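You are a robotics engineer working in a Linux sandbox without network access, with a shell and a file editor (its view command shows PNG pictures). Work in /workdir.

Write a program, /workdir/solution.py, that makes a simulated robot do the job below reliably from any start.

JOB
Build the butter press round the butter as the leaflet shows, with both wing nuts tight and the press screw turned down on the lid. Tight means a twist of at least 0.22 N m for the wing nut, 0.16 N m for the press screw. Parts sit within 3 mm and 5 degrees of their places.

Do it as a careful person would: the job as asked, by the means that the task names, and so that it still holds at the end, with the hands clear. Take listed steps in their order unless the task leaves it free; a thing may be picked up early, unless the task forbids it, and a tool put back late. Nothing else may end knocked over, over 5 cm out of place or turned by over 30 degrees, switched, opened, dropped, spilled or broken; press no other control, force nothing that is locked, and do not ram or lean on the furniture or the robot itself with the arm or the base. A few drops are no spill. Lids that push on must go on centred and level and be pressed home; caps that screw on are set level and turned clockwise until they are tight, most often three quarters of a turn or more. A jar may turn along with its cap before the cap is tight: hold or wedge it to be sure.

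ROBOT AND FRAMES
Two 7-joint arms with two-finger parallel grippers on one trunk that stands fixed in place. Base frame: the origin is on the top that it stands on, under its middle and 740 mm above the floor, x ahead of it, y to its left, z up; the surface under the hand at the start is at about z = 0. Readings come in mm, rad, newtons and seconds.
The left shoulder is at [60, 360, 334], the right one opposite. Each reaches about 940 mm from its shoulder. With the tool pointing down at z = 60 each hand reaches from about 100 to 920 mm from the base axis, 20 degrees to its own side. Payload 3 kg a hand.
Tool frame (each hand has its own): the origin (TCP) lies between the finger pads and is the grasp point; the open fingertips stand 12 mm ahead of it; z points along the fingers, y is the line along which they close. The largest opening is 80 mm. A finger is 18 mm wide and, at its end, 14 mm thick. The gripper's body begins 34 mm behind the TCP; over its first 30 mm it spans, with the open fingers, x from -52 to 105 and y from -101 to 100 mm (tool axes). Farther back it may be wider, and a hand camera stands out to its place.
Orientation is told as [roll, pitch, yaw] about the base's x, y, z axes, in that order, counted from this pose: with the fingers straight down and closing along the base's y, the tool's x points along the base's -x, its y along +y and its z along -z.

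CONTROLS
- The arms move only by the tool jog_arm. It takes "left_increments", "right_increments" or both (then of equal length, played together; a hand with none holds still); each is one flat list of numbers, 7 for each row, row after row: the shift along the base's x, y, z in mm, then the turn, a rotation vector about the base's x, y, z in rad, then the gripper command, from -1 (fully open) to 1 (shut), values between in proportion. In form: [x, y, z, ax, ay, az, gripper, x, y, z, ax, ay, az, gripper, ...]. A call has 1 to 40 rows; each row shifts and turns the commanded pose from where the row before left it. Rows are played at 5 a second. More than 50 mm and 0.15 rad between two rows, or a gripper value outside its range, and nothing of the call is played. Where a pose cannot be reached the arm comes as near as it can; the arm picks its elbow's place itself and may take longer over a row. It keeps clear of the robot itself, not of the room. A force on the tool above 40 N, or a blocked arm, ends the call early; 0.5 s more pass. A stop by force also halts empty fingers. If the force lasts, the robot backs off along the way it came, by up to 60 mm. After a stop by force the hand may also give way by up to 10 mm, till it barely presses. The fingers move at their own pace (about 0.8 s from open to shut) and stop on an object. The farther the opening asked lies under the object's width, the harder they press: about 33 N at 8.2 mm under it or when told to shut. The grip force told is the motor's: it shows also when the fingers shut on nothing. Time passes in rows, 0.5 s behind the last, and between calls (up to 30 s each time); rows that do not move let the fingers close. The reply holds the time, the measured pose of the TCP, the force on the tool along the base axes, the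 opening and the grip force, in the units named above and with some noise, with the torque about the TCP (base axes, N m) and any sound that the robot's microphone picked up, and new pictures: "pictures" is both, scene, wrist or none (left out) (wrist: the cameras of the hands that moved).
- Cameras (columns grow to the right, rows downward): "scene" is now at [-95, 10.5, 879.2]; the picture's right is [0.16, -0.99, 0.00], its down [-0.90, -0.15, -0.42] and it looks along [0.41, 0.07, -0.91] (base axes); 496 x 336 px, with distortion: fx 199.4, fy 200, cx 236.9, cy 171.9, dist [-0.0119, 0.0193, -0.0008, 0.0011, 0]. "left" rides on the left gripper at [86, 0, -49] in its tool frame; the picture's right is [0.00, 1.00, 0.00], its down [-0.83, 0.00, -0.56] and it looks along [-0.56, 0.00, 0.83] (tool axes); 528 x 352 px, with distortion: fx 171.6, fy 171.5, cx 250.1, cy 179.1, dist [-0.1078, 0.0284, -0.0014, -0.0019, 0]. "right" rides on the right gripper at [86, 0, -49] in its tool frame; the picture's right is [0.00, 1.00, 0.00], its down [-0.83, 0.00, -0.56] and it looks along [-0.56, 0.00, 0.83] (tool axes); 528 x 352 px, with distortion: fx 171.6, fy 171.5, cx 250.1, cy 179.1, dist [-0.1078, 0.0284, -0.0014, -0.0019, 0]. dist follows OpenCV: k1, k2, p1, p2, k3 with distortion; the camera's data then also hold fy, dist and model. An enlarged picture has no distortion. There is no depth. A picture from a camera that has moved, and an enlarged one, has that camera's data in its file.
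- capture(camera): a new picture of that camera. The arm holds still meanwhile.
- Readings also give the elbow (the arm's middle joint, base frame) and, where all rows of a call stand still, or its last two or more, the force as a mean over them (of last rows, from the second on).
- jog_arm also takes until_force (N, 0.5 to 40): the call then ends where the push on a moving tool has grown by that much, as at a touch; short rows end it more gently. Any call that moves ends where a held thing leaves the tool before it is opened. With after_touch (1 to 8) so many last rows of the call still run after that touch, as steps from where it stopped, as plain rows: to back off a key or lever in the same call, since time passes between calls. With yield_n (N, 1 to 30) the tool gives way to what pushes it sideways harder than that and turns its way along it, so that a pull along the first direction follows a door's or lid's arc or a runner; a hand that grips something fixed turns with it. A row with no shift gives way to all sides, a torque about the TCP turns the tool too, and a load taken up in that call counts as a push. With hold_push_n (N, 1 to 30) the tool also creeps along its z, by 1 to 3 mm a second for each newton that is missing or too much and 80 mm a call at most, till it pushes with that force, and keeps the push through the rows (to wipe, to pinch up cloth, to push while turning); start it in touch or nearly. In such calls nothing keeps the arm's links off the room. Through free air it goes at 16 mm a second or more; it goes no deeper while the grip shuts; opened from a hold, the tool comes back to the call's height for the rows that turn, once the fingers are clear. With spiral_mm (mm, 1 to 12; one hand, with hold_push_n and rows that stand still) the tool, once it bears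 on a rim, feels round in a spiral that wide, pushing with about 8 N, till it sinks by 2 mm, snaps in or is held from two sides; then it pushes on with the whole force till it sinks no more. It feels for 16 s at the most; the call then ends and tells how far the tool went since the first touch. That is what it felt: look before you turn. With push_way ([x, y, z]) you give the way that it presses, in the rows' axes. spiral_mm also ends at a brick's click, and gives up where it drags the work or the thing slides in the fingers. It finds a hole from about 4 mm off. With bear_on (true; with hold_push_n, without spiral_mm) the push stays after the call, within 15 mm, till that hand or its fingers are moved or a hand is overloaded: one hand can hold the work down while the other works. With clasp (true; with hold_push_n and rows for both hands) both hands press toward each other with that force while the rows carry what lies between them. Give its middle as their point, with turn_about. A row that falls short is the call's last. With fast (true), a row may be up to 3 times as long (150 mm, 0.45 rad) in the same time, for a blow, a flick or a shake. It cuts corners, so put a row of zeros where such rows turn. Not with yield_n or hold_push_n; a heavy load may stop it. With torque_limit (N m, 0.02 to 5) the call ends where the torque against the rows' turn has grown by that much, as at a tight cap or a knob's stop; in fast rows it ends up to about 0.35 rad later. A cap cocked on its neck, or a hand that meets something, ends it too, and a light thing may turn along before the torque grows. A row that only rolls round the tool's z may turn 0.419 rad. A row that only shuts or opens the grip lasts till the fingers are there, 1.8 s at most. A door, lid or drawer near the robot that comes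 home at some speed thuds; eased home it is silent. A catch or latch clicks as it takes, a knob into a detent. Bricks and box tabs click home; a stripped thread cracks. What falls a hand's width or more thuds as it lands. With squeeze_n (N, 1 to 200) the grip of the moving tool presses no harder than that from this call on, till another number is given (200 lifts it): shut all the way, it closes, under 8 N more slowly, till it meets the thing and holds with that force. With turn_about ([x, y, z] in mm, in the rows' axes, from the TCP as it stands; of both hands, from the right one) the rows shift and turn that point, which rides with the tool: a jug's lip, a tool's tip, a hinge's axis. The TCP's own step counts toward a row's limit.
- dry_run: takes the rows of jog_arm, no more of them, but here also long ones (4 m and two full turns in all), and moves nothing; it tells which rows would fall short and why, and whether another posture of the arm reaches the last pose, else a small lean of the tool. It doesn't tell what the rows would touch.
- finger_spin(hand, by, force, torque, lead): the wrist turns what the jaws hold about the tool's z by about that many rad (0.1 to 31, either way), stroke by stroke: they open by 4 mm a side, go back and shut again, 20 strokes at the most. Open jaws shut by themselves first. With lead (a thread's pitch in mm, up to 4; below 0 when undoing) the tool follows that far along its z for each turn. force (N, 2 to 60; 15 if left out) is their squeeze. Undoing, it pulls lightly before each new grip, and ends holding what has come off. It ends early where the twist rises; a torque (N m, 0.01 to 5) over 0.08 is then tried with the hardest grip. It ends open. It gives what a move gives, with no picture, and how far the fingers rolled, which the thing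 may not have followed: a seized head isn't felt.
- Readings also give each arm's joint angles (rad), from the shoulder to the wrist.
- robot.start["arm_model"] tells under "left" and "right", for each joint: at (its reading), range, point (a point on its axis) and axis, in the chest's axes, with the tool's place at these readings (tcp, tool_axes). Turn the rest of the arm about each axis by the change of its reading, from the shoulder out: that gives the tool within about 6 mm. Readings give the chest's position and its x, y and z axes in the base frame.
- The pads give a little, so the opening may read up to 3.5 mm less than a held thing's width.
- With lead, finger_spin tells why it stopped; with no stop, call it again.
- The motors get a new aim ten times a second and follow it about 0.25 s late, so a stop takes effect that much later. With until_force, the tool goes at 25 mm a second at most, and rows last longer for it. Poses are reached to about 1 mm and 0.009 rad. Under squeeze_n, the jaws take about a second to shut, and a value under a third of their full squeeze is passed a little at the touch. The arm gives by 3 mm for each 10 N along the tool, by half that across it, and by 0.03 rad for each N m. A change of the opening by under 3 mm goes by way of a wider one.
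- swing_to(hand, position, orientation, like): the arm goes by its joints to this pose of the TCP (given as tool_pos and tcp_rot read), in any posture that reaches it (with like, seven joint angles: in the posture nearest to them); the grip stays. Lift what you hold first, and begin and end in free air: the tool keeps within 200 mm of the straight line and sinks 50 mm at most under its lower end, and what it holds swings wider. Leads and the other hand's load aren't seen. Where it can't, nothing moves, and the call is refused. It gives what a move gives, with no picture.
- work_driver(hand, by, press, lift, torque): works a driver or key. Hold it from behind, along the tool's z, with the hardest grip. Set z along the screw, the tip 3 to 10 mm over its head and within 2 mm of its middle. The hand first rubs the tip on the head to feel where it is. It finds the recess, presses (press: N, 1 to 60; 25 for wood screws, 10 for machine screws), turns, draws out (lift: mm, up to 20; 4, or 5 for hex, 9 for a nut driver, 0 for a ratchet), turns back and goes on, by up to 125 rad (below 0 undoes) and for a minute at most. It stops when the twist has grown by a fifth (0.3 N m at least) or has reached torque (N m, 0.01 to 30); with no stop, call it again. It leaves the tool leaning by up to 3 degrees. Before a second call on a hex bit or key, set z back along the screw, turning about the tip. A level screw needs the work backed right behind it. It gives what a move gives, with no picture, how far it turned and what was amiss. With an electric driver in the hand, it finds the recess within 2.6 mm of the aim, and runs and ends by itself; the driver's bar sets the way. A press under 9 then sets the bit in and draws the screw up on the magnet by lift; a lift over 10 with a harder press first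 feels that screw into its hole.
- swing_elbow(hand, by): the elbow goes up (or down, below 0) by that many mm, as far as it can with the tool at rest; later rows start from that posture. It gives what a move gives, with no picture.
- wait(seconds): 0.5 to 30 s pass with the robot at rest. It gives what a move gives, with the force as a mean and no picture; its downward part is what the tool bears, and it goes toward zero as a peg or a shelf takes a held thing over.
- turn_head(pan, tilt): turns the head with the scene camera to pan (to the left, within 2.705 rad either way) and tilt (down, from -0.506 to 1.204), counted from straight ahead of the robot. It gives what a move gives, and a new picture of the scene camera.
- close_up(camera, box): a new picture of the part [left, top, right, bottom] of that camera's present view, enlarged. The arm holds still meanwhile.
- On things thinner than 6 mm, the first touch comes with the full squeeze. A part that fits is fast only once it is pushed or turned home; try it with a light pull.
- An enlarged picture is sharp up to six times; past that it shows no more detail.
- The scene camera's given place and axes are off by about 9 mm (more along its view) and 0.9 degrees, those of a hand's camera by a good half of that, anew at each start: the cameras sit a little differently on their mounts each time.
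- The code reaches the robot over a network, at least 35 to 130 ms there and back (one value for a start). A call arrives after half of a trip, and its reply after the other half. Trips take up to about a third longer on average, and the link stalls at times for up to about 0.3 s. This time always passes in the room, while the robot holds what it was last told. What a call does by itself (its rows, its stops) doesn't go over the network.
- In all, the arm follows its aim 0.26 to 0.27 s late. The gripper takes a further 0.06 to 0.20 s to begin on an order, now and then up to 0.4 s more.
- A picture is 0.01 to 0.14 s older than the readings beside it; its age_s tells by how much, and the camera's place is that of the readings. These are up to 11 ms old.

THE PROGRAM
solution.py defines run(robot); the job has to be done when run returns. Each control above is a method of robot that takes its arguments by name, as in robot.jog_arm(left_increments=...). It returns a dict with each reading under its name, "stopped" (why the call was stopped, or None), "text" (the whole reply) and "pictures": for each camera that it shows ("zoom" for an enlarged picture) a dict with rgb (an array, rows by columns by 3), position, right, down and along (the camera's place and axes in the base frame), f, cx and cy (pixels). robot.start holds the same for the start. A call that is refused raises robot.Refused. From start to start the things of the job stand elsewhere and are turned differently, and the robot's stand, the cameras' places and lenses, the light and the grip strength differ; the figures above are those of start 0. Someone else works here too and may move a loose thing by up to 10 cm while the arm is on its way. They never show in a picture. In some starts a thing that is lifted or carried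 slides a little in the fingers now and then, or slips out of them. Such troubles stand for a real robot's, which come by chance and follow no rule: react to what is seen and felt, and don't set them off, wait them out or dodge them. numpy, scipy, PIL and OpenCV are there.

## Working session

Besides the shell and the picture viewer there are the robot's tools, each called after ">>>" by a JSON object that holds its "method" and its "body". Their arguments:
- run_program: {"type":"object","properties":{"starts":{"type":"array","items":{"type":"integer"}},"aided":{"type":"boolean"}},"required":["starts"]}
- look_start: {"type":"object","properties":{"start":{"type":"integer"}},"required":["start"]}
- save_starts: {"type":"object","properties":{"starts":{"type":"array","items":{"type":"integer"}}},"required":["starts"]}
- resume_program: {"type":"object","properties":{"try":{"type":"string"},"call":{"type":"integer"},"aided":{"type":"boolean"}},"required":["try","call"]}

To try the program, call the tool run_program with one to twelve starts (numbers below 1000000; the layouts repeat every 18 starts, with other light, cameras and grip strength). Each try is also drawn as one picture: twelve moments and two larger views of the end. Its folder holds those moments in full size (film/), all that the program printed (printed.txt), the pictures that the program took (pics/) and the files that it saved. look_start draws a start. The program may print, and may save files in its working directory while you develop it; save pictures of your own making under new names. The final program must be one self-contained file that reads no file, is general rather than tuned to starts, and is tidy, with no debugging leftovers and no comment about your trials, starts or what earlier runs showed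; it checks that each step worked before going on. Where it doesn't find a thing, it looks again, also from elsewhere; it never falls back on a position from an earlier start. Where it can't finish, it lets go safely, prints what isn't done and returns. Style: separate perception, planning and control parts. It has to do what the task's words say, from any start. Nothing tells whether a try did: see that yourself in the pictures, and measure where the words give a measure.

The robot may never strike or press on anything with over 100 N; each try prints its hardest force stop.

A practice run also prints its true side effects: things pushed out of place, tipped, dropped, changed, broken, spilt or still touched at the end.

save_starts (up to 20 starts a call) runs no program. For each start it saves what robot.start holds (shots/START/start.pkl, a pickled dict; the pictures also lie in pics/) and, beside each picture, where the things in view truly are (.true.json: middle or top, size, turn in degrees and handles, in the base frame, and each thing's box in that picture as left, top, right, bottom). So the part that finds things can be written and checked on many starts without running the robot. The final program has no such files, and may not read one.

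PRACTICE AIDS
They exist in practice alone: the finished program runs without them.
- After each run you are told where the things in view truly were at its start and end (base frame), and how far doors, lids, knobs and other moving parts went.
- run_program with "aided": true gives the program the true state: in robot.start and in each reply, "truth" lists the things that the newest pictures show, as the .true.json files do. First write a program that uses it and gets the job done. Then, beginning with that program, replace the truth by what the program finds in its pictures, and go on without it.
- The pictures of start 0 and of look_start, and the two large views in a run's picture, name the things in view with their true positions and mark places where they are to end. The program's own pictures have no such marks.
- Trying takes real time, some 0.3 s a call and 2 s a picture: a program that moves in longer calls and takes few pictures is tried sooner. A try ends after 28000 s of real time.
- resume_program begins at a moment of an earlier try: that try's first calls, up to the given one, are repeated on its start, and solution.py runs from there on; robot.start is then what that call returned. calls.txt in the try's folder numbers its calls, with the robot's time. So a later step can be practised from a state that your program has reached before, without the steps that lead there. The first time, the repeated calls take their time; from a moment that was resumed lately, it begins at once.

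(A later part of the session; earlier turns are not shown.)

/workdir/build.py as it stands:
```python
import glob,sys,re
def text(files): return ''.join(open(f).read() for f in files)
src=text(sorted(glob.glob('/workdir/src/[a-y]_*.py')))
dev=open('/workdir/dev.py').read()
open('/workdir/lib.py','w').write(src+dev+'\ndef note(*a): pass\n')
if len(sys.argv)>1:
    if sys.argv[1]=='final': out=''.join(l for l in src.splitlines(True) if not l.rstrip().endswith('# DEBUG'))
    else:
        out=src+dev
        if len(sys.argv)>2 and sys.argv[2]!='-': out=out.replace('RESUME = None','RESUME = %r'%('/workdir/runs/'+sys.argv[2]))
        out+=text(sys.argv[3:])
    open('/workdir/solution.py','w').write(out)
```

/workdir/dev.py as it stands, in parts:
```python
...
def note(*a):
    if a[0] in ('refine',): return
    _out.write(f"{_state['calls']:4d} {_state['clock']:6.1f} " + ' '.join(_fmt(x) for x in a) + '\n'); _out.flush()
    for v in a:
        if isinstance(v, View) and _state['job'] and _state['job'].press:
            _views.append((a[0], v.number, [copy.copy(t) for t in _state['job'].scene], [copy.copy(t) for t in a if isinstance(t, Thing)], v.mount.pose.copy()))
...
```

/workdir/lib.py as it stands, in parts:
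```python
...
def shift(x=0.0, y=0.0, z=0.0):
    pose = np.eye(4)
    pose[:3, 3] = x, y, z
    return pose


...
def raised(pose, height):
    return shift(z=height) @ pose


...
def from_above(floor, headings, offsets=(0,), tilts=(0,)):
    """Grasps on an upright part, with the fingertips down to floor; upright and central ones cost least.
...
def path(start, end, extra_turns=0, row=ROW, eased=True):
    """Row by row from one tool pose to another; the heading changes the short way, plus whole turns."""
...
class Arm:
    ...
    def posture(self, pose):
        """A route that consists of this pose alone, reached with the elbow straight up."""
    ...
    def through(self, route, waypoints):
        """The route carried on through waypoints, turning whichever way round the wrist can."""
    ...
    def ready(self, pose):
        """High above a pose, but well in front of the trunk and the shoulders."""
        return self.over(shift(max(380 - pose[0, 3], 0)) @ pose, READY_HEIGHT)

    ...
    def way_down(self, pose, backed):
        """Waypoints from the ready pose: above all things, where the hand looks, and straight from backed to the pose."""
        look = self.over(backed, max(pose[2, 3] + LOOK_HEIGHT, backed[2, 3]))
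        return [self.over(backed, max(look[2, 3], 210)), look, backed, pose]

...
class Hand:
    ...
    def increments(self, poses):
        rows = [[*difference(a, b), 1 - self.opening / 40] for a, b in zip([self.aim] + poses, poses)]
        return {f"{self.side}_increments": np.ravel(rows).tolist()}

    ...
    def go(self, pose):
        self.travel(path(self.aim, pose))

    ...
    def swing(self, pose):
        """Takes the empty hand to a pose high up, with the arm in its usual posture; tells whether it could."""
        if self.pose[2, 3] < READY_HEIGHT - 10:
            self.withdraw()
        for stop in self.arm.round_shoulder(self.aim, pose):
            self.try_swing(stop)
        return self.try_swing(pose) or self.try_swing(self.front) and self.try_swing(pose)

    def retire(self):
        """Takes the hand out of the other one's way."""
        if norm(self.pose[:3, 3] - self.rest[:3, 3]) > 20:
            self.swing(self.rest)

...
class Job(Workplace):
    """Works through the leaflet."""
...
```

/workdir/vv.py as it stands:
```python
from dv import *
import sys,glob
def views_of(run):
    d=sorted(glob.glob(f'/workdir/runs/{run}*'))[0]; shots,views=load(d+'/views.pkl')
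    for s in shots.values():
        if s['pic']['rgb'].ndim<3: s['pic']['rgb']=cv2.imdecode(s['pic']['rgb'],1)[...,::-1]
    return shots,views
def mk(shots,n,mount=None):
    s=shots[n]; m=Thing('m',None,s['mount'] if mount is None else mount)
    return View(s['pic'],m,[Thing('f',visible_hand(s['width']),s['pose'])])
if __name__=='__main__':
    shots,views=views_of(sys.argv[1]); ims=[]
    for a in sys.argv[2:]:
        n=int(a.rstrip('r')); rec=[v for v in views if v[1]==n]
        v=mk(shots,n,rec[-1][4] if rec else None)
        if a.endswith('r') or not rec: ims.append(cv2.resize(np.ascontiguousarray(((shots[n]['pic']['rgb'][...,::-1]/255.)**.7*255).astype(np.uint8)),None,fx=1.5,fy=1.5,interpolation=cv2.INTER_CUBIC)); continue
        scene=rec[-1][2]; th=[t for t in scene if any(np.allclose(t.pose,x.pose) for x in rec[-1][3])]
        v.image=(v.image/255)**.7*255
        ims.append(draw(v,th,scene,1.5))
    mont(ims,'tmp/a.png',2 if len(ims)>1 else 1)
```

```bash
cd /workdir && cat src/d_planning.py | sed -n 330,700p
```

```text
    def can_pose(self, pose, obstacles):
        """Whether the hand can take a pose high up, with room to spare round it and its forearm."""
        route = self.posture(pose)
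        return (self.leeway(pose, pose) > 0 and route.room > 0 and obstacles.clearance(HAND_BODY, pose) > 25
                and Obstacles(obstacles.kit).clearance(FOREARM, self.forearm(route.joints)) > 10)

    def descent(self, pose, backed):
        key = (np.round([pose, backed], 3) + 0).tobytes()
        if key not in self.descents:
            self.descents[key] = (self.through(self.posture(self.ready(pose)), self.way_down(pose, backed))
                                  if self.leeway(pose, backed) > 0 else Route([pose], self.zero, -1))
        return self.descents[key]

    def reluctance(self, pose):
        """A cost that leaves each side of the table to its own arm, and keeps the hand from the other's foot."""
        return -pose[1, 3] / self.points[0, 1] + (max(45 - self.berth(pose), 0) / 14) ** 2

    def transit(self, route, end, loads, obstacles):
        """The route carried on to a pose: up, across at a clear height, and down; or None.

        loads are the hand and a part in it, which may graze its surroundings on the way up if it does so at first.
        """
        start = route.poses[-1]
        lowest, pocket = max(start[2, 3], end[2, 3]), min(obstacles.clearance(loads[1][0], start @ loads[1][1]) - 0.5, 1)
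        for by_middle in False, True:
            levels = (level for level in np.arange(lowest, max(lowest, 340) + 1, 20)
                      if is_clear(self.crossing(start, end, level, by_middle, row=(50, 0.6)), loads, obstacles))
            for level in itertools.islice(levels, 3):
                over = self.crossing(start, end, level, by_middle, row=(np.inf, np.inf))
                climb = self.through(route, over[:1])
                across = self.through(climb, over[1:])
                whole = self.through(across, [end])
                stretches = ((whole.poses[len(route.poses):len(climb.poses)], loads[:1], 1),
                             (whole.poses[len(route.poses):len(climb.poses)], loads[1:], pocket),
                             (whole.poses[len(climb.poses):len(across.poses):2], loads, 10),
                             (whole.poses[len(across.poses):], loads, 1))
                if whole.room >= 0 and all(is_clear(poses, moved, obstacles, gap) for poses, moved, gap in stretches):
                    return whole
        return None

    def crossing(self, start, end, level, by_middle, row):
        """Poses on a level way from above one pose to above another; the hand may turn over the table's middle."""
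        over = [self.over(start, level), self.over(end, level)]
        if by_middle:
            over[1:1] = [shift(400, 0, level) @ shift(*-pose[:3, 3]) @ pose for pose in over]
        return over[:1] + [pose for a, b in zip(over, over[1:]) for pose in path(a, b, row=row, eased=False)]


@dataclass(eq=False)
class Plan:
    """Which hand takes which part how, and to which pose."""
    cost: float
    hand: "Hand"
    part: Thing
    grip: Grip
    grasp: np.ndarray       # the tool in the part's frame
    goal: np.ndarray        # the part in the base frame
    step: Step = None       # None if the part only goes aside
    route: Route = None     # from the ready pose to the goal
    crossing: list = None   # the stretch of it from above the part to above the goal
    origin: np.ndarray = None   # once the fingers have come near: where the part stood
    held: np.ndarray = None     # while it is taken: the part in the tool's frame

    def __post_init__(self):
        self.pick = self.part.pose @ self.grasp

    @property
    def hover(self):
        """How far over its goal the part is brought."""
        return HOVER_HEIGHT + (self.step.entry if self.step else 0)

    @property
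    def loads(self):
        return [(hand_shape(self.grip.width), shift()), (self.part.shape, inverse(self.grasp))]

    @property
    def holds(self):
        return self.held is not None and self.hand.width > self.grip.width - 5

    def is_like(self, other):
        """Whether both plans take a part with the arm in much the same posture."""
        gap = difference(self.pick, other.pick)
        return self.hand is other.hand and norm(gap[:3]) < 25 and norm(gap[3:]) < 0.07

    def pull(self):
        """Row by row the fingers drag the part to its goal."""
        return path(self.pick, self.goal @ self.grasp, row=(5, 0.04), eased=False)


def crowding(tool, opening, obstacles):
    """What it costs that the hand comes near other things in this pose."""
    body = obstacles.clearance(HAND_BODY, tool)
    fingers = obstacles.clearance(finger_shape(opening), tool) if body > 2.5 else 0
    return np.inf if fingers < 0.3 else (max(13 - body, 0) / 4) ** 2 + max(2.5 - fingers, 0) ** 2 / 2


def plan_route(plan, obstacles):
    """The whole way of a plan from the ready pose to the part's goal, or None."""
    arm, grip, pick, place = plan.hand.arm, plan.grip, plan.pick, plan.goal @ plan.grasp
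    route = arm.descent(pick, grip.backed(pick))
    if route.room < 0 or not is_clear(route.poses[::-2], [(hand_shape(grip.opening), shift())], obstacles, gap=-0.5):
        return None
    if grip.drags:
        gap = min(obstacles.clearance(plan.part.shape, plan.part.pose), 2) - 0.1
        whole = is_clear(plan.pull()[::-2], plan.loads, obstacles, gap) and arm.follow(route, plan.pull())
    else:
        arrival = arm.descent(place, raised(place, plan.hover))
        if arrival.room >= 0 and grip.slants:
            arrival = arm.through(arrival, [grip.backed(place)])
        elif arrival.room >= 0 and plan.step and plan.step.thread:
            arrival = arm.follow(arrival, stroke(place, plan.goal[:3, 3], -np.pi - 0.3, row=0.4))
        if arrival.room < 0 or not is_clear([grip.backed(place)], plan.loads[:1], obstacles, gap=2):
            return None
        lifted = arm.through(route, [raised(pick, grip.depth)])
        across = arm.transit(lifted, raised(place, plan.hover), plan.loads, obstacles)
        plan.crossing = across and across.poses[len(lifted.poses) - 1:]
        whole = across and arm.through(across, [place])
    if not whole or whole.room < 0:
        return None
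    forearms = [arm.forearm(route.joints), arm.forearm(whole.joints)]
    return whole if is_clear(forearms, [(FOREARM, shift())], Obstacles(obstacles.kit), gap=4) else None


def pinching_grips(part):
    """Grips on a part that lies anyhow, from above and aslant; those near its middle cost least."""
    itself = Obstacles([part])
    for *extent, axes in HOLDS[part.name]:
        for axis in map("xyz".index, axes):
            width, closing, grasps = np.ptp(extent[axis]), part.pose[:3, axis], []
            steps = [np.linspace(low + 6, high - 6, int((high - low) / 22) + 2) if k != axis and high - low > 20
                     else [(low + high) / 2] for k, (low, high) in enumerate(extent)]
            if abs(closing[2]) > 0.8:
                continue
            for y, spot in itertools.product((closing, -closing), apply(part.pose, list(itertools.product(*steps)))):
                plumb, z = shift(*spot), unit(y[2] * y - UP)
                plumb[:3, :3] = np.transpose([np.cross(y, z), y, z])
                for tilt, back in itertools.product((-0.8, -0.4, 0, 0.4, 0.8), (0, 5, 9)):
                    tool = shift(*-back * z) @ plumb @ turn(y=tilt)
                    if itself.clearance(hand_shape(width + 8), tool) > 3.5:
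                        cost = norm(spot - part.centre()) / 30 + back / 6 + abs(tilt)
                        grasps.append((cost, inverse(part.pose) @ tool))
            yield Grip(width, 35, grasps, gap=14, slants=True)


def turns_needed(name, up):
    """How often a part must be taken and turned, if this direction of it points up, before it stands."""
    across = any(abs(up["xy".index(axis)]) < 0.3 for *_, axes in HOLDS[name] for axis in axes if axis != "z")
    return 0 if up[2] > 0.99 else 1 if up[2] > -0.5 and across else 2


class Planner:
    """Finds ways to get on with one step of the leaflet; the best come first."""

    TESTS = 250     # a search gives up after so many routes that did not work

    def __init__(self, step, seats, hands, scene):
        self.step, self.hands, self.scene, press = step, hands, scene, scene[0]
        period = np.pi / 4 if step.thread else KINDS[step.name].period
        self.seats = [(0, press.pose @ seat @ turn(z=yaw)) for seat in seats for yaw in np.arange(0, 6.2, period)]
        self.rests = [(cost, press.pose @ rest) for cost, rest in step.rests]

    def within(self, scene):
        planner = copy.copy(self)
        planner.scene = scene
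        return planner

    def others(self, part):
        return [thing for thing in self.scene if thing is not part]

    def seat_of(self, part):
        """The seat that the part fills, or None. A threaded part need only be set on its thread."""
        for _, seat in self.seats:
            if self.step.thread:
                offset = (part.pose - seat)[:3, 3]
                if is_upright(part.pose) and norm(offset[:2]) < 7 and -5 < offset[2] < self.step.thread + 3:
                    return shift(*seat[:3, 3]) @ turn(z=heading(part.pose))
            elif max(map(norm, apply(part.pose, part.shape.corners()) - apply(seat, part.shape.corners()))) < 2.2:
                return seat
        return None

    def moves(self, grip, part, goals, dearest, step=None):
        """Ways to bring a part to one of the goals, which come with costs.

        The costly tests are put off till a plan is the cheapest one left.
        """
        def rate_goal(plan):
            return crowding(plan.goal @ plan.grasp, grip.width + RELEASE_GAP, obstacles)

        def rate_route(plan):
            plan.route = plan_route(plan, obstacles)
            failures.append(not plan.route)
            if not plan.route:
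                return np.inf
            return 4 * max(1 - plan.route.room / Arm.ROOM, 0) + max(len(plan.route.poses) - 70, 0) / 40

        queue, failures, obstacles = [], [], Obstacles(self.others(part) + [TABLE] * grip.slants)
        itself = Obstacles([part])
        for hand, (cost, grasp) in itertools.product(self.hands, grip.grasps):
            pick = part.pose @ grasp
            if hand.arm.leeway(pick, grip.backed(pick)) > 0 and itself.clearance(HAND_BODY, pick) > 4.5:
                cost += hand.arm.reluctance(pick) + crowding(pick, grip.opening, obstacles)
                for extra, goal in goals if cost < dearest else []:
                    total = cost + extra + abs(wrap(hand_heading(goal @ grasp) - hand_heading(pick))) / 6
                    plan = Plan(total, hand, part, grip, grasp, goal, step)
                    queue.append((total, len(queue), plan, [rate_route, rate_goal]))
        heapq.heapify(queue)
        while queue and queue[0][0] < dearest and sum(failures) < self.TESTS:
            _, number, plan, tests = heapq.heappop(queue)
            if tests:
                plan.cost += tests.pop()(plan)
                heapq.heappush(queue, (plan.cost, number, plan, tests))
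            else:
                yield plan

    def fittings(self, parts, dearest):
        """Ways to bring one of the standing parts to a seat."""
        seated = [(part, self.seat_of(part)) for part in parts if is_upright(part.pose)]
        return cheapest_first(self.moves(self.step.grip, part, self.seats if seat is None else [(0, seat)], dearest, self.step)
                              for part, seat in seated)

    def awkwardness(self, pose, obstacles):
        """A quick estimate of what it costs to take a part that stands in this pose with an upright hand."""
        grip, costs = self.step.grip, []
        for grasp in grip.best_grasps:
            tool = pose @ grasp
            cost = min(hand.arm.reluctance(tool) + (max(70 - hand.arm.leeway(tool, grip.backed(tool)), 0) / 20) ** 2
                       for hand in self.hands)
            costs.append(cost + crowding(tool, grip.opening + 2, obstacles) if cost < FAIR else np.inf)
        return min(costs)

    def handy_spots(self, part, dragged=False, dearest=FAIR):
        """Poses on the table, each with a cost, where a part stands free and is easy to take."""
        obstacles, spots = Obstacles(self.others(part)), []
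        if dragged:
            yaws = (0, -0.15, 0.15) + (-0.4, 0.4) * (part.name == "plate")      # a long bar hardly turns along
            grid = itertools.product(*(np.arange(-99, 100, 9) + at for at in part.pose[:2, 3]), yaws)
        else:
            grid = itertools.product(*(np.arange(*ends, 24) for ends in WORK_AREA), (0, -0.2, 0.2, -0.8, 0.8, -1.6, 1.6))
        for x, y, yaw in grid:
            pose = shift(x, y) @ turn(z=heading(part.pose) + yaw)
            distance = norm((pose - part.pose)[:2, 3])
            if distance < 420 and in_work_area(part.at(pose)):
                gap = obstacles.clearance(part.shape, pose)
                if gap > 3:
                    spots.append((self.awkwardness(pose, obstacles) + max(20 - gap, 0) / 8 + distance / 80, pose))
        return thinned([spot for spot in spots if spot[0] < dearest], 25, 60)

    def leading_on(self, plans, later=()):
        """Those of the plans after which the part can be taken on toward its seat, also with the later things about."""
        served = {}
        for plan in plans:
            if id(plan.goal) not in served:
                moved = plan.part.at(plan.goal)
                future = self.within(self.others(plan.part) + [moved, *later])
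                onward = [future.turnings(moved, turns) for turns in range(turns_needed(moved.name, moved.pose[2, :3]))]
                served[id(plan.goal)] = next(itertools.chain(*onward or [future.fittings([moved], FAIR)]), None)
            if served[id(plan.goal)]:
                yield plan
            elif plan.grip.slants and list(served.values()).count(None) > 12:
                return

    def detours(self, part, later=()):
        """Ways to move a standing part aside, to where it is easier to take."""
        if not is_upright(part.pose):
            return
        future, plans = self.within(self.scene + list(later)), []
        dearest = min(self.awkwardness(part.pose, Obstacles(future.others(part))) + 2, FAIR)
        for dragged, grips in itertools.groupby(self.step.aside, key=lambda grip: grip.drags):
            if not dragged or part.pose[2, 3] < 1:
                spots = self.rests or future.handy_spots(part, dragged, dearest)
                plans += [self.moves(grip, part, spots, DESPERATE) for grip in grips]
        yield from self.leading_on(cheapest_first(plans), later)

    def parkings(self, plan):
        """Ways to set a held part down on the table, where it can be taken anew."""
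        part = plan.part.at(plan.hand.aim @ inverse(plan.grasp))
        planner = self.within(self.others(plan.part) + [part])
        planner.hands = [plan.hand]
        spots = planner.handy_spots(part) if self.step.aside and not self.rests else []
        return planner.moves(replace(plan.grip, grasps=[(0, plan.grasp)], depth=1), part, spots, DESPERATE)

    def open_spots(self, part):
        """Points of the table, each with a cost, that are easy to reach and have much room round them."""
        obstacles, pole, spots = Obstacles(self.others(part)), Shape().solid(span(1), span(1), (0, 100)), []
        for x, y in itertools.product(*(np.arange(*ends, 20) for ends in WORK_AREA)):
            room = obstacles.clearance(pole, shift(x, y), 90)
            cost = (90 - room) / 20 + norm(part.centre()[:2] - [x, y]) / 200 + remoteness([x, y])
            spots += [(cost + EASY * bool(self.rests), shift(x, y))] * (room > 20)
        return thinned(spots, 70, 8)

    def stances(self, part, turns):
        """The ways to rest a part so that it needs so many more turns: what of it points up, goals, and the step if any."""
        if turns == 0 and part.name == "screw":
            yield UP, self.seats, self.step
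            return
        obstacles, spots, slope = Obstacles(self.others(part)), self.open_spots(part), 0.31 * (part.name == "screw")
        for up in [UP, -UP] + [unit(np.array([x, y, slope])) for x, y in ((1, 0), (-1, 0), (0, 1), (0, -1))]:
            if turns_needed(part.name, up) == turns:
                pose = righting(up) @ shift(*-part.shape.centre())
                pose = raised(pose, -part.at(pose).bottom())
                goals = [(cost, spot @ turn(z=yaw) @ pose) for cost, spot in spots for yaw in AROUND]
                yield up, [goal for goal in goals if obstacles.clearance(part.shape, goal[1]) > 8], None
        if turns == 0:
            yield UP, self.rests, None

    def turnings(self, part, turns):
        """Ways to pinch a part however it lies, and to set it down so that it needs so many more turns."""
        plans, grips, table = [], list(pinching_grips(part)), Obstacles([TABLE])
        for (up, goals, step), grip in itertools.product(self.stances(part, turns), grips):
            grasps = [(cost, grasp) for cost, grasp in grip.grasps if goals and abs(up @ grasp[:3, 1]) < 0.1
                      and up @ grasp[:3, 2] < 0.3 and crowding(goals[0][1] @ grasp, grip.opening, table) < FAIR]
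            plans.append(self.moves(replace(grip, grasps=grasps), part, goals, DESPERATE, step))
        yield from cheapest_first(plans)

    def rescues(self, part):
        """Ways to get on with a part that has fallen over, or that stands where its usual grips fail."""
        for turns in range(3):
            yield from self.leading_on(self.turnings(part, turns))

    def tugs(self, part):
        """Ways to set the fingertips on a part that no grip can take, and to drag it toward the open."""
        itself, obstacles, grasps, goals = Obstacles([part]), Obstacles(self.others(part)), [], []
        points, normals = part.shape.skin(200)
        tops = apply(part.pose, points[normals @ part.pose[2, :3] > 0.7])[:20]
        for top, (cost, tool) in itertools.product(tops, from_above(0, AROUND[::2], (0,), (0, -0.25, 0.3, 0.6))):
            tools = (shift(*top) @ raised(tool, height) for height in range(0, 10, 2))
            clear = (tool for tool in tools if itself.clearance(hand_shape(0), tool) > -1)
            grasps += [(cost + norm((top - part.centre())[:2]) / 20, inverse(part.pose) @ tool)
                       for tool in itertools.islice(clear, 1)]
        for way, length in itertools.product(np.arange(16) * np.pi / 8, (35, 60, 90)):
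            goal = shift(length * np.cos(way), length * np.sin(way)) @ part.pose
            room = obstacles.clearance(part.shape, goal, 50)
            goals += [((50 - room) / 8 + remoteness(part.at(goal).centre()) + length / 90, goal)] * (room > 3)
        yield from self.moves(Grip(0, 12, grasps, gap=0, drags=True), part, goals, 2 * DESPERATE)

    def searches(self, parts, patient):
        """The searches for the next move in the order of their merit; a stray part is dealt with first."""
        parts = [part for part in parts if is_stray(part)] or parts
        yield self.fittings(parts, FAIR)
        yield from (self.detours(part) for part in parts if patient)
        yield self.fittings(parts, DESPERATE)
        yield from map(self.rescues, parts)
        yield from map(self.tugs, parts)


def cheapest_first(searches):
    return heapq.merge(*searches, key=lambda plan: plan.cost)


def is_stray(part):
    """Whether a part has fallen over, or stands on something other than the table or its holder."""
    return not is_upright(part.pose) or float(part.pose[2, 3]) > part.kind.foot + 2


def remoteness(point):
    """What it costs that a point is far from where the hands work best."""
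    return (norm([point[0] - 340, point[1] / 3]) / 120) ** 2


def in_work_area(thing):
    corners, (low, high) = apply(thing.pose, thing.shape.corners())[:, :2], np.array(WORK_AREA).T
    return (corners > low).all() and (corners < high).all()


def thinned(spots, apart, count):
    """The cheapest of some poses with costs, leaving out those that are much like a cheaper one."""
    chosen = []
    for cost, pose in sorted(spots, key=lambda pair: pair[0]):
        if len(chosen) < count and all(norm((pose - other) @ [40, 0, 0, 1]) > apart for _, other in chosen):
            chosen.append((cost, pose))
    return chosen
```

```bash
cd /workdir && ./lg 039_start144 606 622 260; grep -n -E '^ (61[0-9]) ' runs/039_start144/log.txt | cut -c1-260; cat src/e_control.py
```

```text
 606 1219.7 dry right hand would fall short: row 10, 11 (row 10: the arm would meet the robot's body; short by 23.0 mm and 0.0 rad; another posture of the arm reaches the last pose)
 606 1219.7   no nut right 3.4 [0 0 19.1] 0.85 0.07
 608 1224.2 dry right hand would fall short: row 10, 11, 12, 13 (row 10: the arm would meet the robot's body; short by 28.0 mm and 0.0 rad; another posture of the arm reaches the last pose)
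 608 1224.2   no nut right 5.2 [0 0 20.0] 0.80 0
 614 1246.5 plan nut left pinchcarry 24.6 [0 0 24.0] 0.80 0.20 [300.1 115.5] [0 0 1]
 616 1250.2 close look 0.86 [-0.85 0.91] <nut [168.0 -313.4 -0] 134.2 err [0.03 0.55 -0] 0.2 t0> v616
 619 1254.4 gripped 0.30 [-15.6 -15.2 -21.8]
 619 1254.4 TROUBLE the fingers did not get the nut [[183.6 -298.2 45.8]]
298: 614 1246.5 dry ok
299: 614 1246.5 plan nut left pinchcarry 24.6 [0.00 -0.00 24.0] 0.80 0.20 [300.1 115.5] [-0.00 -0.00 1.00]
300: 616 1250.2 close look 0.86 [-0.85 0.91] <nut [168.0 -313.4 -0.00] 134.2 err [0.03 0.55 -0.00] 0.2 t0> v616
301: 619 1254.4 gripped 0.30 [-15.6 -15.2 -21.8]
302: 619 1254.4 TROUBLE the fingers did not get the nut [[183.6 -298.2 45.8]]


# ======================================================================================
# Control
# ======================================================================================

class Trouble(Exception):
    """A step did not go as planned; it may be tried again."""


class Blocked(Trouble):
    """The arm did not get where it was sent."""


class Dropped(Trouble):
    """The held part left the fingers."""


class Hand:
    """One arm with its gripper and its camera.

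    The robot takes steps, not poses, so aim keeps count of the pose that the hand was last sent to.
    A stop makes that count unsure; doubt is its variance, against that of the hand's arrivals.
    """

    def __init__(self, robot, side):
        self.robot, self.side, self.sign = robot, side, 1 if side == "left" else -1
        self.arm = Arm(robot.start["arm_model"][side], np.array(robot.start["chest position"]))
        self.read(robot.start)
        self.aim, self.doubt, self.opening = self.pose, 1.0, 80.0
        self.barred = []        # the poses near which a swing met something
        self.mount = Thing("camera mount", None)
        self.lens = robot.start["pictures"][side]
        self.camera = inverse(self.pose) @ View(self.lens, self.mount).stated
        self.front = shift(480, self.sign * 300, 400) @ DOWN
        self.rest = shift(-60, self.sign * 880, 420) @ turn(z=self.sign * 1.8) @ DOWN

    def read(self, reply):
        self.pose = shift(*reply[f"{self.side}_tool_pos"])
        self.pose[:3, :3] = Rotation.from_euler("xyz", reply[f"{self.side}_tcp_rot"]).as_matrix() @ DOWN[:3, :3]
        self.joints = np.array(reply[f"{self.side}_joint angles"])
        self.width = reply[f"{self.side}_grip_width"]
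        self.force = np.array(reply[f"{self.side}_force"])
        self.torque = np.array(reply[f"{self.side}_ft_torque"])

    def here(self):
        return Route([self.aim], self.joints)

    def increments(self, poses):
        rows = [[*difference(a, b), 1 - self.opening / 40] for a, b in zip([self.aim] + poses, poses)]
        return {f"{self.side}_increments": np.ravel(rows).tolist()}

    def can_follow(self, route):
        """Asks the robot whether it could go this way."""
        poses = route.poses[::-int(np.ceil(len(route.poses) / 40))][::-1]
        try:
            text = self.robot.dry_run(**self.increments(poses))["text"]
        except self.robot.Refused:
            return True     # too long to be asked in one piece; each move is still checked as it ends
        note('dry', text[:200] if "every row" not in text else 'ok')  # DEBUG
        return "every row is in reach" in text

    def lose_count(self):
        self.aim, self.doubt = self.pose, 6.0

    def play(self, poses, **options):
        """Goes through the poses, one a row. Tells why the move was stopped, or None."""
        for first in range(0, len(poses), 40):
            batch = poses[first:first + 40]
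            try:
                reply = self.robot.jog_arm(**self.increments(batch), **options)
            except self.robot.Refused as refusal:
                raise Trouble(f"a move was refused ({refusal})") from None
            self.read(reply)
            self.aim = batch[-1]
            self.reply = reply  # DEBUG
            if reply["stopped"]:
                "row's line" in reply["stopped"] or note('stop', reply["stopped"], self.pose[:3, 3], self.force, self.torque)  # DEBUG
                self.lose_count()
                if "left the tool" in reply["stopped"]:
                    raise Dropped("the part slipped out of the fingers")
                return reply["stopped"]
        return None

    def travel(self, poses):
        """A move through free air, which must arrive. Where it arrives sets the aim right."""
        for _ in range(2):
            end = poses[-1]
            if self.play(poses + [end]):
                raise Blocked("the hand met something on its way")
            error, trust = difference(end, self.pose), self.doubt / (self.doubt + 1)
            if norm(error[:3]) > 3 or norm(error[3:]) > .02: note('off', error, self.doubt, self.joints)  # DEBUG
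            if norm(error[:3]) > 12 or norm(error[3:]) > 0.1:
                self.lose_count()
                raise Blocked("the arm fell short")
            if norm(error[:3]) > 3.5 or norm(error[3:]) > 0.025:
                trust = 0.85
            self.aim, self.doubt = advance(end, trust * error), trust + 0.02
            if trust * norm(error[:3]) < 1:
                return
            poses = path(self.aim, end)

    def go(self, pose):
        self.travel(path(self.aim, pose))

    def go_by(self, *waypoints):
        """Goes through waypoints, bending round the shoulder and turning the way that the wrist can."""
        self.travel(self.arm.through(self.here(), waypoints).poses[1:] or [self.aim])

    def try_swing(self, pose):
        if any(norm(difference(pose, other) * [1, 1, 1, 100, 100, 100]) < 50 for other in self.barred):
            return False
        angles = Rotation.from_matrix((pose @ DOWN)[:3, :3]).as_euler("xyz")
        try:
            reply = self.robot.swing_to(hand=self.side, position=pose[:3, 3].tolist(), orientation=angles.tolist(),
                                        like=self.arm.posture(pose).joints.tolist())
        except self.robot.Refused:
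            note('refused', self.side, self.pose[:3, 3], pose[:3, 3])  # DEBUG
            return False
        self.read(reply)
        self.aim, self.doubt = pose, 0.2
        if np.abs(self.joints - self.arm.posture(pose).joints).max() > .3: note('swing', self.side, difference(self.pose, pose), self.joints - self.arm.posture(pose).joints)  # DEBUG
        if reply["stopped"]:
            note('swing stopped', reply["stopped"], self.pose[:3, 3], self.joints)  # DEBUG
            self.barred += [pose] * (norm((pose - self.pose)[:3, 3]) < 100)
            self.lose_count()
            raise Blocked("the hand met something on its way")
        return True

    def withdraw(self):
        """Takes the hand up to where it can swing; if the other arm is in the way, it first draws back from it."""
        for _ in range(4):
            try:
                return self.go_by(self.arm.over(self.aim, max(self.aim[2, 3], 210)), self.arm.ready(self.aim))
            except Blocked:
                self.play(path(self.aim, shift(*35 * unit((self.front - self.aim)[:2, 3])) @ self.aim))
        raise Blocked("the arm is stuck")

    def swing(self, pose):
        """Takes the empty hand to a pose high up, with the arm in its usual posture; tells whether it could."""
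        if self.pose[2, 3] < READY_HEIGHT - 10:
            self.withdraw()
        for stop in self.arm.round_shoulder(self.aim, pose):
            self.try_swing(stop)
        return self.try_swing(pose) or self.try_swing(self.front) and self.try_swing(pose)

    def retire(self):
        """Takes the hand out of the other one's way."""
        if norm(self.pose[:3, 3] - self.rest[:3, 3]) > 20:
            self.swing(self.rest)

    def touch(self, pose, force, row=4.0):
        """Goes slowly and straight toward a pose; tells whether it met something on the way."""
        start, way, doubt = self.aim, difference(self.aim, pose), self.doubt
        stopped = self.play(path(start, pose, row=(row, 0.05), eased=False), until_force=force)
        if stopped and "on the row's line" in stopped:
            on_line = advance(start, way * (difference(start, self.pose)[:3] @ way[:3]) / (way[:3] @ way[:3]))
            if norm(difference(on_line, self.pose)[:3]) < 2:
                self.aim, self.doubt = on_line, doubt + 1
        return bool(stopped)

    def bear(self, poses, force):
        """Goes through the poses while the fingertips keep pressing on what is under them."""
        self.play([self.aim] * 3 + poses, hold_push_n=force, push_way=[0, 0, -1], until_force=3 * force)
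        self.lose_count()

    def ease(self, pose):
        """Goes gently and straight to a pose."""
        self.travel(path(self.aim, pose, row=(8, 0.1)))

    def set_opening(self, opening, **options):
        self.opening = float(np.clip(opening, 0, 80))
        if self.play([self.aim], **options):
            self.play([self.aim], **options)

    def twist(self, axis, drop, torque, row):
        """Turns half a turn clockwise about an upright axis; tells whether it ended early, at this torque.

        Once the work resists, the hand goes on by small steps and measures at rest.
        """
        start = self.aim
        if not self.play(stroke(start, axis, -np.pi, drop, row), torque_limit=torque / 2):
            return False
        done = np.pi / 2 - wrap(hand_heading(self.aim) - hand_heading(start) + np.pi / 2)
        for _ in np.arange(done, np.pi + 0.25, 0.04):
            self.play(stroke(self.aim, axis, -0.04) * 3)
            note('  creep', wrap(hand_heading(self.pose) - hand_heading(start)), self.torque, self.force, self.width)  # DEBUG
            if self.torque[2] > torque:
                return True
        return False

    def look(self, points):
        """An undistorted close-up that shows the points as large as can be."""
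        local = apply(inverse(self.pose @ self.camera), points)
        rays = (local[:, :2] / local[:, 2:].clip(min=1)).clip(-1.6, 1.6)
        square = (rays ** 2).sum(1, keepdims=True).clip(max=2.5)
        k1, k2 = self.lens["dist"][:2]
        pixels = rays * (1 + k1 * square + k2 * square ** 2) * self.lens["f"] + [self.lens["cx"], self.lens["cy"]]
        whole = np.array(self.lens["rgb"].shape[1::-1], float)
        low, high = pixels.min(0).clip(0, whole), pixels.max(0).clip(0, whole)
        size = whole * np.clip(((high - low) / whole).max(), 1 / 6, 1)
        corner = ((low + high - size) / 2).clip(0, whole - size)
        reply = self.robot.close_up(camera=self.side, box=np.r_[corner, corner + size].round().astype(int).tolist())
        fingers = Thing("fingers", visible_hand(self.width), self.pose)
        return View(reply["pictures"]["zoom"], self.mount, [fingers])
```

```bash
cd /workdir && ./py vv.py 039_start144 517 541 616 648
```

```text
(no output)
```

View /workdir/tmp/a.png

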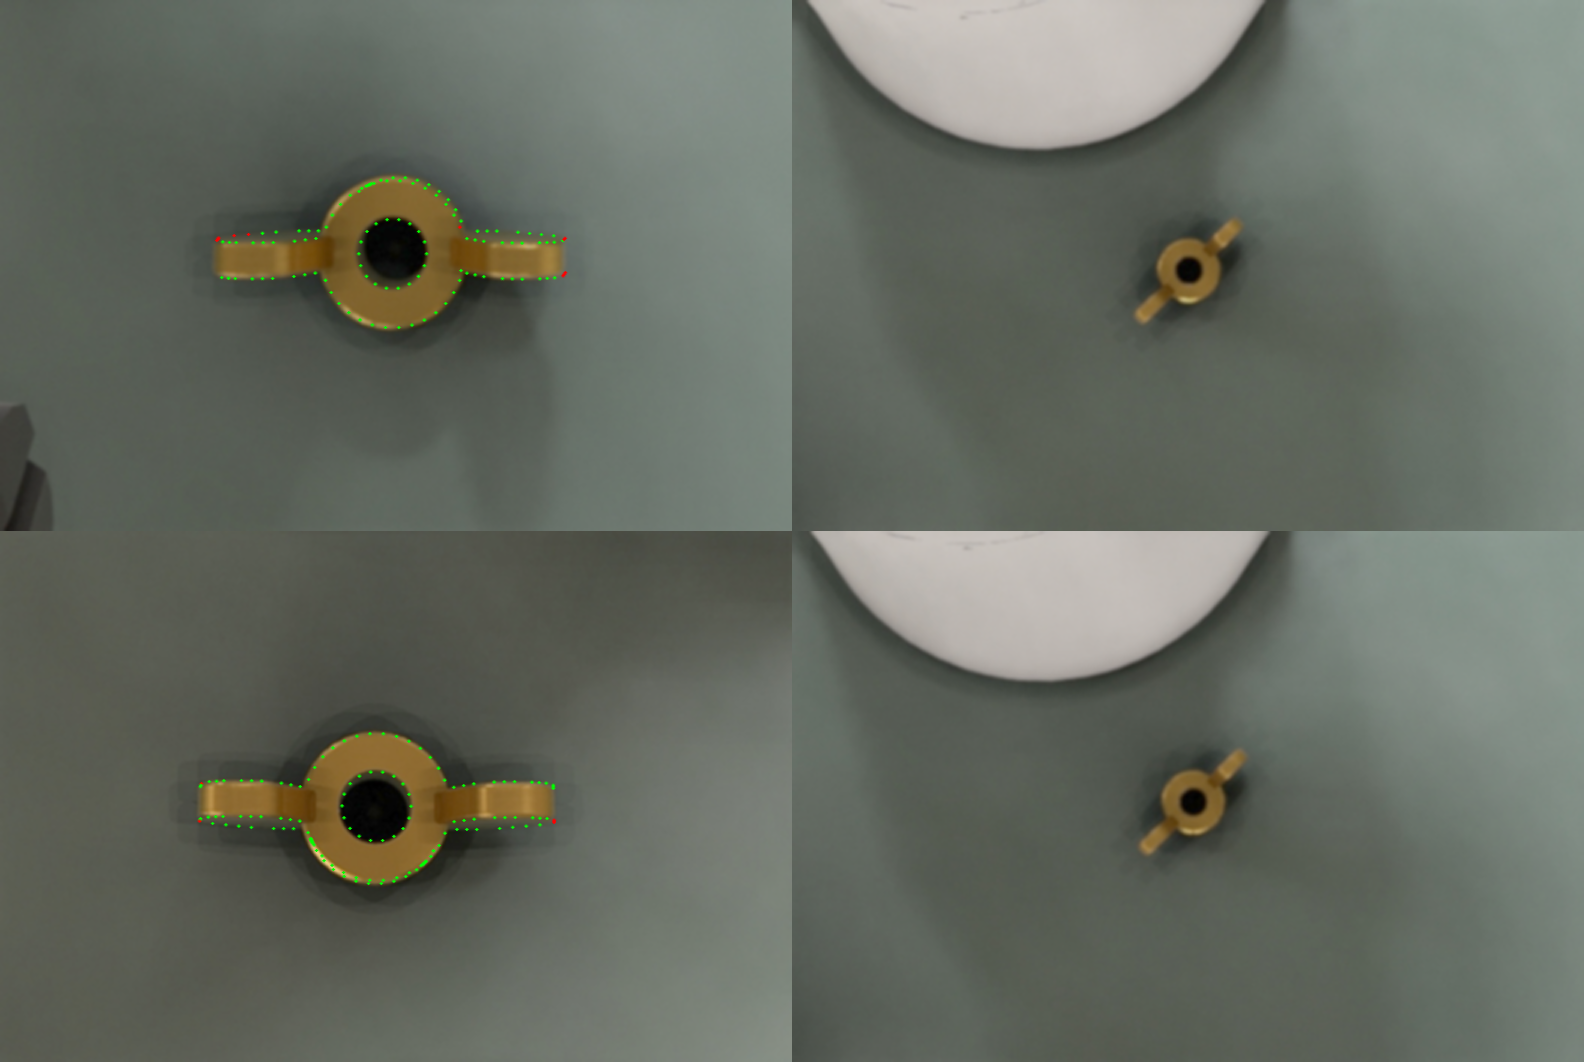

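```bash
cd /workdir && cat dev.py | head -120; cat > x13.py <<'E'

def _work(self):
    r, l = self.right, self.left
    for h in self.hands:
        h.go(h.front)
    l.retire()
    out = []
    for bearing in (-0.2, 0.4, 1.0):
        for phi in (-0.8, -0.4, 0, 0.4, 0.8):
            for tilt in (0.7, 0.85, 1.0, 1.15):
                best = None
                row = []
                for d in (150, 135, 120, 105, 90):
                    spot = np.array([60, -360]) + d * np.array([np.cos(bearing), np.sin(bearing)])
                    floor = max(1.5, 3 + 52 * np.sin(tilt) - 44 * np.cos(tilt) - 12 * np.cos(tilt) - 9.5 * np.sin(tilt))
                    pick = shift(*spot) @ from_above(floor, [bearing + phi], (0,), (tilt,))[0][1]
                    way = r.arm.way_down(pick, raised(pick, 25))
                    start = r.arm.ready(pick)
                    route = r.arm.through(r.arm.posture(start), way)
                    if d == 150 and not r.swing(start):
                        row.append('noswing'); break
                    poses = [start] + way
                    pp = [p for a, b in zip(poses, poses[1:]) for p in path(a, b, eased=False)]
                    text = r.robot.dry_run(**r.increments(pp))["text"]
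                    ok = "every row is in reach" in text
                    why = '' if ok else ('body' if 'body' in text else text[text.find('(') + 8:][:40]) + '+' * ('another posture' in text)
                    row.append(f"{d}:{'OK' if ok else why}/{route.room:.2f}")
                    if not ok: break
                note('probe', bearing, phi, tilt, ' '.join(row))
Job.work = _work
E
python build.py dev - x13.py
```

```text
import pickle, time, traceback, os, copy
RESUME = None
_log, _views, _state = [], [], dict(calls=0, clock=0, truth=None, job=None)
NAMES={'press board':'board','pattern plate':'plate','butter block':'butter','long mould side':'side','short mould end':'end','brass clamp':'clamp','pressing lid':'lid','crossbar':'crossbar','wing nut':'nut','press screw':'screw','grooved block':'rack','holding block':'block','butter dish':'dish'}
def _fmt(a):
    if isinstance(a, Thing):
        s = f"<{a.name} {_fmt(a.pose[:3,3])} {np.degrees(heading(a.pose)):.1f}"
        c = [t for t in _state['truth'] or [] if NAMES.get(t['name']) == a.name]
        if c:
            t = min(c, key=lambda t: norm(np.array(t['centre']) - a.centre()))
            s += f" err {_fmt(a.centre() - t['centre'])} {(np.degrees(heading(a.pose)) - t['yaw'] + 90) % 180 - 90:.1f} t{t['tilt']}"
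        return s + ">"
    if isinstance(a, View): return f"v{a.number}"
    if isinstance(a, np.ndarray) and a.shape == (6,): return _fmt(a[:3]) + '(' + ' '.join('%.0f' % (1000 * v) for v in a[3:]) + ')'
    if isinstance(a, (list, tuple, np.ndarray)): return '[' + ' '.join(_fmt(v) for v in a) + ']'
    if isinstance(a, (float, np.floating)): return ('%.2f' if abs(a) < 3 else '%.1f') % a
    return str(a)
def note(*a):
    if a[0] in ('refine',): return
    _out.write(f"{_state['calls']:4d} {_state['clock']:6.1f} " + ' '.join(_fmt(x) for x in a) + '\n'); _out.flush()
    for v in a:
        if isinstance(v, View) and _state['job'] and _state['job'].press:
            _views.append((a[0], v.number, [copy.copy(t) for t in _state['job'].scene], [copy.copy(t) for t in a if isinstance(t, Thing)], v.mount.pose.copy()))
_shots = {}
_look = Hand.look
def _logged_look(self, points):
    v = _look(self, points); v.number = _state['calls']
    _shots[v.number] = dict(pic=_state['pic'], hand=self.side, pose=self.pose, width=self.width, mount=self.mount.pose, truth=_state['truth'])
    return v
Hand.look = _logged_look
class Proxy:
    def __init__(s, robot): s._r, s.start, s.Refused = robot, robot.start, robot.Refused
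    def __getattr__(s, name):
        if name.startswith('_'): raise AttributeError(name)
        def call(**k):
            _state['calls'] += 1
            r = getattr(s._r, name)(**k)
            _state['clock'] = r.get('clock', _state['clock'])
            for line in r.get('text', '').splitlines():
                if any(w in line.lower() for w in ('sound', 'heard', 'thud', 'click', 'crack', 'slid', 'gave way')): note('TEXT', name, line[:250])
            if r.get('pictures'):
                _state['pic'] = list(r['pictures'].values())[0]
                if r.get('truth'): _state['truth'] = r['truth']
            return r
        return call
def checkpoint(job):
    robots = [h.robot for h in job.hands]
    for h in job.hands: h.robot = None; h.arm.descents = {}; h.reply = None
    _dump((job, _state['calls']), f"state{_state['calls']}.pkl")
    for h, r in zip(job.hands, robots): h.robot = r
    note('CHECKPOINT')
_CLASSES = {c.__name__: c for c in (Job, Hand, Arm, Thing, Shape, Kind, Route, Plan, Grip, Step)}
class _P(pickle.Pickler):
    def persistent_id(s, o): return o.__name__ if isinstance(o, type) and _CLASSES.get(o.__name__) is o else None
    def reducer_override(s, o):
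        if _CLASSES.get(type(o).__name__) is type(o): return object.__new__, (type(o),), o.__dict__
        return NotImplemented
class _U(pickle.Unpickler):
    def persistent_load(s, n): return _CLASSES[n]
def _dump(o, f):
    with open(f, 'wb') as h: _P(h).dump(o)
def load(f):
    with open(f, 'rb') as h: return _U(h).load()
def run(robot):
    global _out
    _out = open('log.txt', 'w'); robot = Proxy(robot); t0 = time.time()
    if RESUME:
        job, _state['calls'] = load(RESUME)
        for h in job.hands: h.robot = robot
        for n, seats in job.open_seats.items(): seats[:] = [min(STEPS[n].seats, key=lambda x: norm((x - o)[:3, 3])) for o in seats]
        for t in job.things:
            if t.kind: t.kind = KINDS[t.name]; t.shape = t.kind.shape
    else: job = Job(robot)
    _state['job'] = job
    try: job.work()
    except Exception as e:
        note('FAILED', traceback.format_exc()); print('FAILED', repr(e))
    job.leave()
    note('END', time.time() - t0, time.process_time())
    for s in _shots.values(): s['pic'] = dict(s['pic'], rgb=cv2.imencode('.jpg', s['pic']['rgb'][..., ::-1], [1, 96, cv2.IMWRITE_JPEG_SAMPLING_FACTOR, cv2.IMWRITE_JPEG_SAMPLING_FACTOR_444])[1])
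    _dump((_shots, _views), 'views.pkl')
```

>>> {"method": "run_program", "body": {"starts": [144], "aided": true}}

```text
start 144: the program ran to its end; ended at 104 s after 212 calls; force stops 0; side effects: none; picture: runs/041_start144/film.png
truly, at the start (base frame, mm): press board middle [291.0, 64.0, 79.0], turned -100.0 degrees; pattern plate middle [258.0, 298.0, 9.0], turned -82.0 degrees; butter block middle [237.0, 472.0, 24.0], turned -117.0 degrees; long mould side middle [409.0, 325.0, 45.0], turned -100.0 degrees; short mould end middle [471.0, -159.0, 40.0], turned -86.0 degrees; brass clamp middle [357.0, -133.0, 18.0], turned -82.0 degrees; long mould side middle [460.0, 316.0, 45.0], turned -100.0 degrees; short mould end middle [475.0, -218.0, 40.0], turned -86.0 degrees; brass clamp middle [169.0, -180.0, 18.0], turned -121.0 degrees; pressing lid middle [366.0, -233.0, 17.0], turned -74.0 degrees; crossbar middle [463.0, 74.0, 11.0], turned -81.0 degrees; wing nut middle [167.0, -255.0, 11.0], turned -70.0 degrees; press screw middle [479.0, -276.0, 44.0], turned -86.0 degrees; grooved block middle [435.0, 320.0, 9.0], turned -100.0 degrees; holding block middle [475.0, -218.0, 12.0], turned -86.0 degrees; leaflet middle [621.0, 122.0, 133.0], turned -87.0 degrees
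truly, at the end (base frame, mm): press board middle [291.0, 64.0, 79.0], turned -100.0 degrees; pattern plate middle [258.0, 298.0, 9.0], turned -82.0 degrees; butter block middle [237.0, 472.0, 24.0], turned -117.0 degrees; long mould side middle [409.0, 325.0, 45.0], turned -100.0 degrees; short mould end middle [471.0, -159.0, 40.0], turned -86.0 degrees; brass clamp middle [357.0, -133.0, 18.0], turned -82.0 degrees; long mould side middle [460.0, 316.0, 45.0], turned -100.0 degrees; short mould end middle [475.0, -218.0, 40.0], turned -86.0 degrees; brass clamp middle [169.0, -180.0, 18.0], turned -121.0 degrees; pressing lid middle [366.0, -233.0, 17.0], turned -74.0 degrees; crossbar middle [463.0, 74.0, 11.0], turned -81.0 degrees; wing nut middle [167.0, -255.0, 11.0], turned -70.0 degrees; press screw middle [479.0, -276.0, 44.0], turned -86.0 degrees
```

```bash
cd /workdir && grep probe runs/041_start144/log.txt | cut -c13-150
```

```text
probe -0.20 -0.80 0.70 150:OK/0.02 135:body/-1.00
probe -0.20 -0.80 0.85 150:OK/0.15 135:body+/0.13
probe -0.20 -0.80 1.00 150:OK/0.21 135:body+/0.16
probe -0.20 -0.80 1.15 150:OK/0.37 135:body/0.29
probe -0.20 -0.40 0.70 150:OK/0.08 135:body/0.00
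probe -0.20 -0.40 0.85 150:OK/0.15 135:OK/0.14 120:body/0.11
probe -0.20 -0.40 1.00 150:OK/0.34 135:OK/0.25 120:body+/0.16
probe -0.20 -0.40 1.15 150:OK/0.51 135:OK/0.41 120:body/0.32
probe -0.20 0 0.70 150:OK/0.10 135:body/0.01
probe -0.20 0 0.85 150:OK/0.20 135:OK/0.13 120:body/0.13
probe -0.20 0 1.00 150:OK/0.38 135:OK/0.29 120:OK/0.20 105:body/0.14
probe -0.20 0 1.15 150:OK/0.55 135:OK/0.46 120:OK/0.36 105:body/0.27
probe -0.20 0.40 0.70 150:OK/0.08 135:body/0.00
probe -0.20 0.40 0.85 150:OK/0.16 135:OK/0.14 120:body/0.11
probe -0.20 0.40 1.00 150:OK/0.34 135:OK/0.25 120:body+/0.16
probe -0.20 0.40 1.15 150:OK/0.51 135:OK/0.42 120:body/0.33
probe -0.20 0.80 0.70 150:OK/0.02 135: joint 4 at its end (1 is at the shoulde/-1.00
probe -0.20 0.80 0.85 150:OK/0.16 135:body+/0.13
probe -0.20 0.80 1.00 150:OK/0.22 135:body/0.16
probe -0.20 0.80 1.15 150:OK/0.37 135:body/0.29
probe 0.40 -0.80 0.70 150:OK/0.02 135: joint 4 at its end (1 is at the shoulde/-1.00
probe 0.40 -0.80 0.85 150:OK/0.16 135:body+/0.13
probe 0.40 -0.80 1.00 150:OK/0.22 135:body+/0.16
probe 0.40 -0.80 1.15 150:OK/0.37 135:body/0.29
probe 0.40 -0.40 0.70 150:OK/0.08 135:body/0.00
probe 0.40 -0.40 0.85 150:OK/0.16 135:OK/0.14 120:body/0.11
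probe 0.40 -0.40 1.00 150:OK/0.34 135:OK/0.25 120:body+/0.16
probe 0.40 -0.40 1.15 150:OK/0.51 135:OK/0.42 120:body/0.33
probe 0.40 0 0.70 150:OK/0.10 135:body/0.01
probe 0.40 0 0.85 150:OK/0.20 135:OK/0.13 120:body/0.13
probe 0.40 0 1.00 150:OK/0.38 135:OK/0.29 120:OK/0.20 105:body/0.14
probe 0.40 0 1.15 150:OK/0.55 135:OK/0.46 120:OK/0.36 105:body/0.27
probe 0.40 0.40 0.70 150:OK/0.08 135:body/0.00
probe 0.40 0.40 0.85 150:OK/0.15 135:OK/0.14 120:body/0.11
probe 0.40 0.40 1.00 150:OK/0.34 135:OK/0.25 120:body+/0.16
probe 0.40 0.40 1.15 150:OK/0.51 135:OK/0.41 120:body/0.32
probe 0.40 0.80 0.70 150:OK/0.02 135:body/-1.00
probe 0.40 0.80 0.85 150:OK/0.15 135:body+/0.14
probe 0.40 0.80 1.00 150:body+/0.21
probe 0.40 0.80 1.15 150:body/0.37
probe 1.00 -0.80 0.70 150:OK/0.01 135: joint 4 at its end (1 is at the shoulde/-1.00
probe 1.00 -0.80 0.85 150:body+/0.17
probe 1.00 -0.80 1.00 150:body+/0.22
probe 1.00 -0.80 1.15 150:body/0.38
probe 1.00 -0.40 0.70 150:OK/0.07 135:body/0.00
probe 1.00 -0.40 0.85 150:OK/0.16 135:OK/0.14 120:body/0.10
probe 1.00 -0.40 1.00 150:OK/0.34 135:OK/0.25 120:body+/0.16
probe 1.00 -0.40 1.15 150:OK/0.51 135:OK/0.42 120:body/0.33
probe 1.00 0 0.70 150:OK/0.10 135:body/0.02
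probe 1.00 0 0.85 150:OK/0.20 135:OK/0.14 120:body/0.13
probe 1.00 0 1.00 150:OK/0.38 135:OK/0.29 120:OK/0.20 105:body/0.14
probe 1.00 0 1.15 150:OK/0.55 135:OK/0.46 120:OK/0.36 105:body/0.27
probe 1.00 0.40 0.70 150:OK/0.09 135:body/0.00
probe 1.00 0.40 0.85 150:OK/0.15 135:OK/0.13 120:body/0.12
probe 1.00 0.40 1.00 150:OK/0.34 135:OK/0.25 120:body+/0.15
probe 1.00 0.40 1.15 150:OK/0.50 135:OK/0.41 120:body/0.32
probe 1.00 0.80 0.70 150:OK/0.04 135:body/-1.00
probe 1.00 0.80 0.85 150:OK/0.14 135:body+/0.14
probe 1.00 0.80 1.00 150:body+/0.20
probe 1.00 0.80 1.15 150:body+/0.36
```

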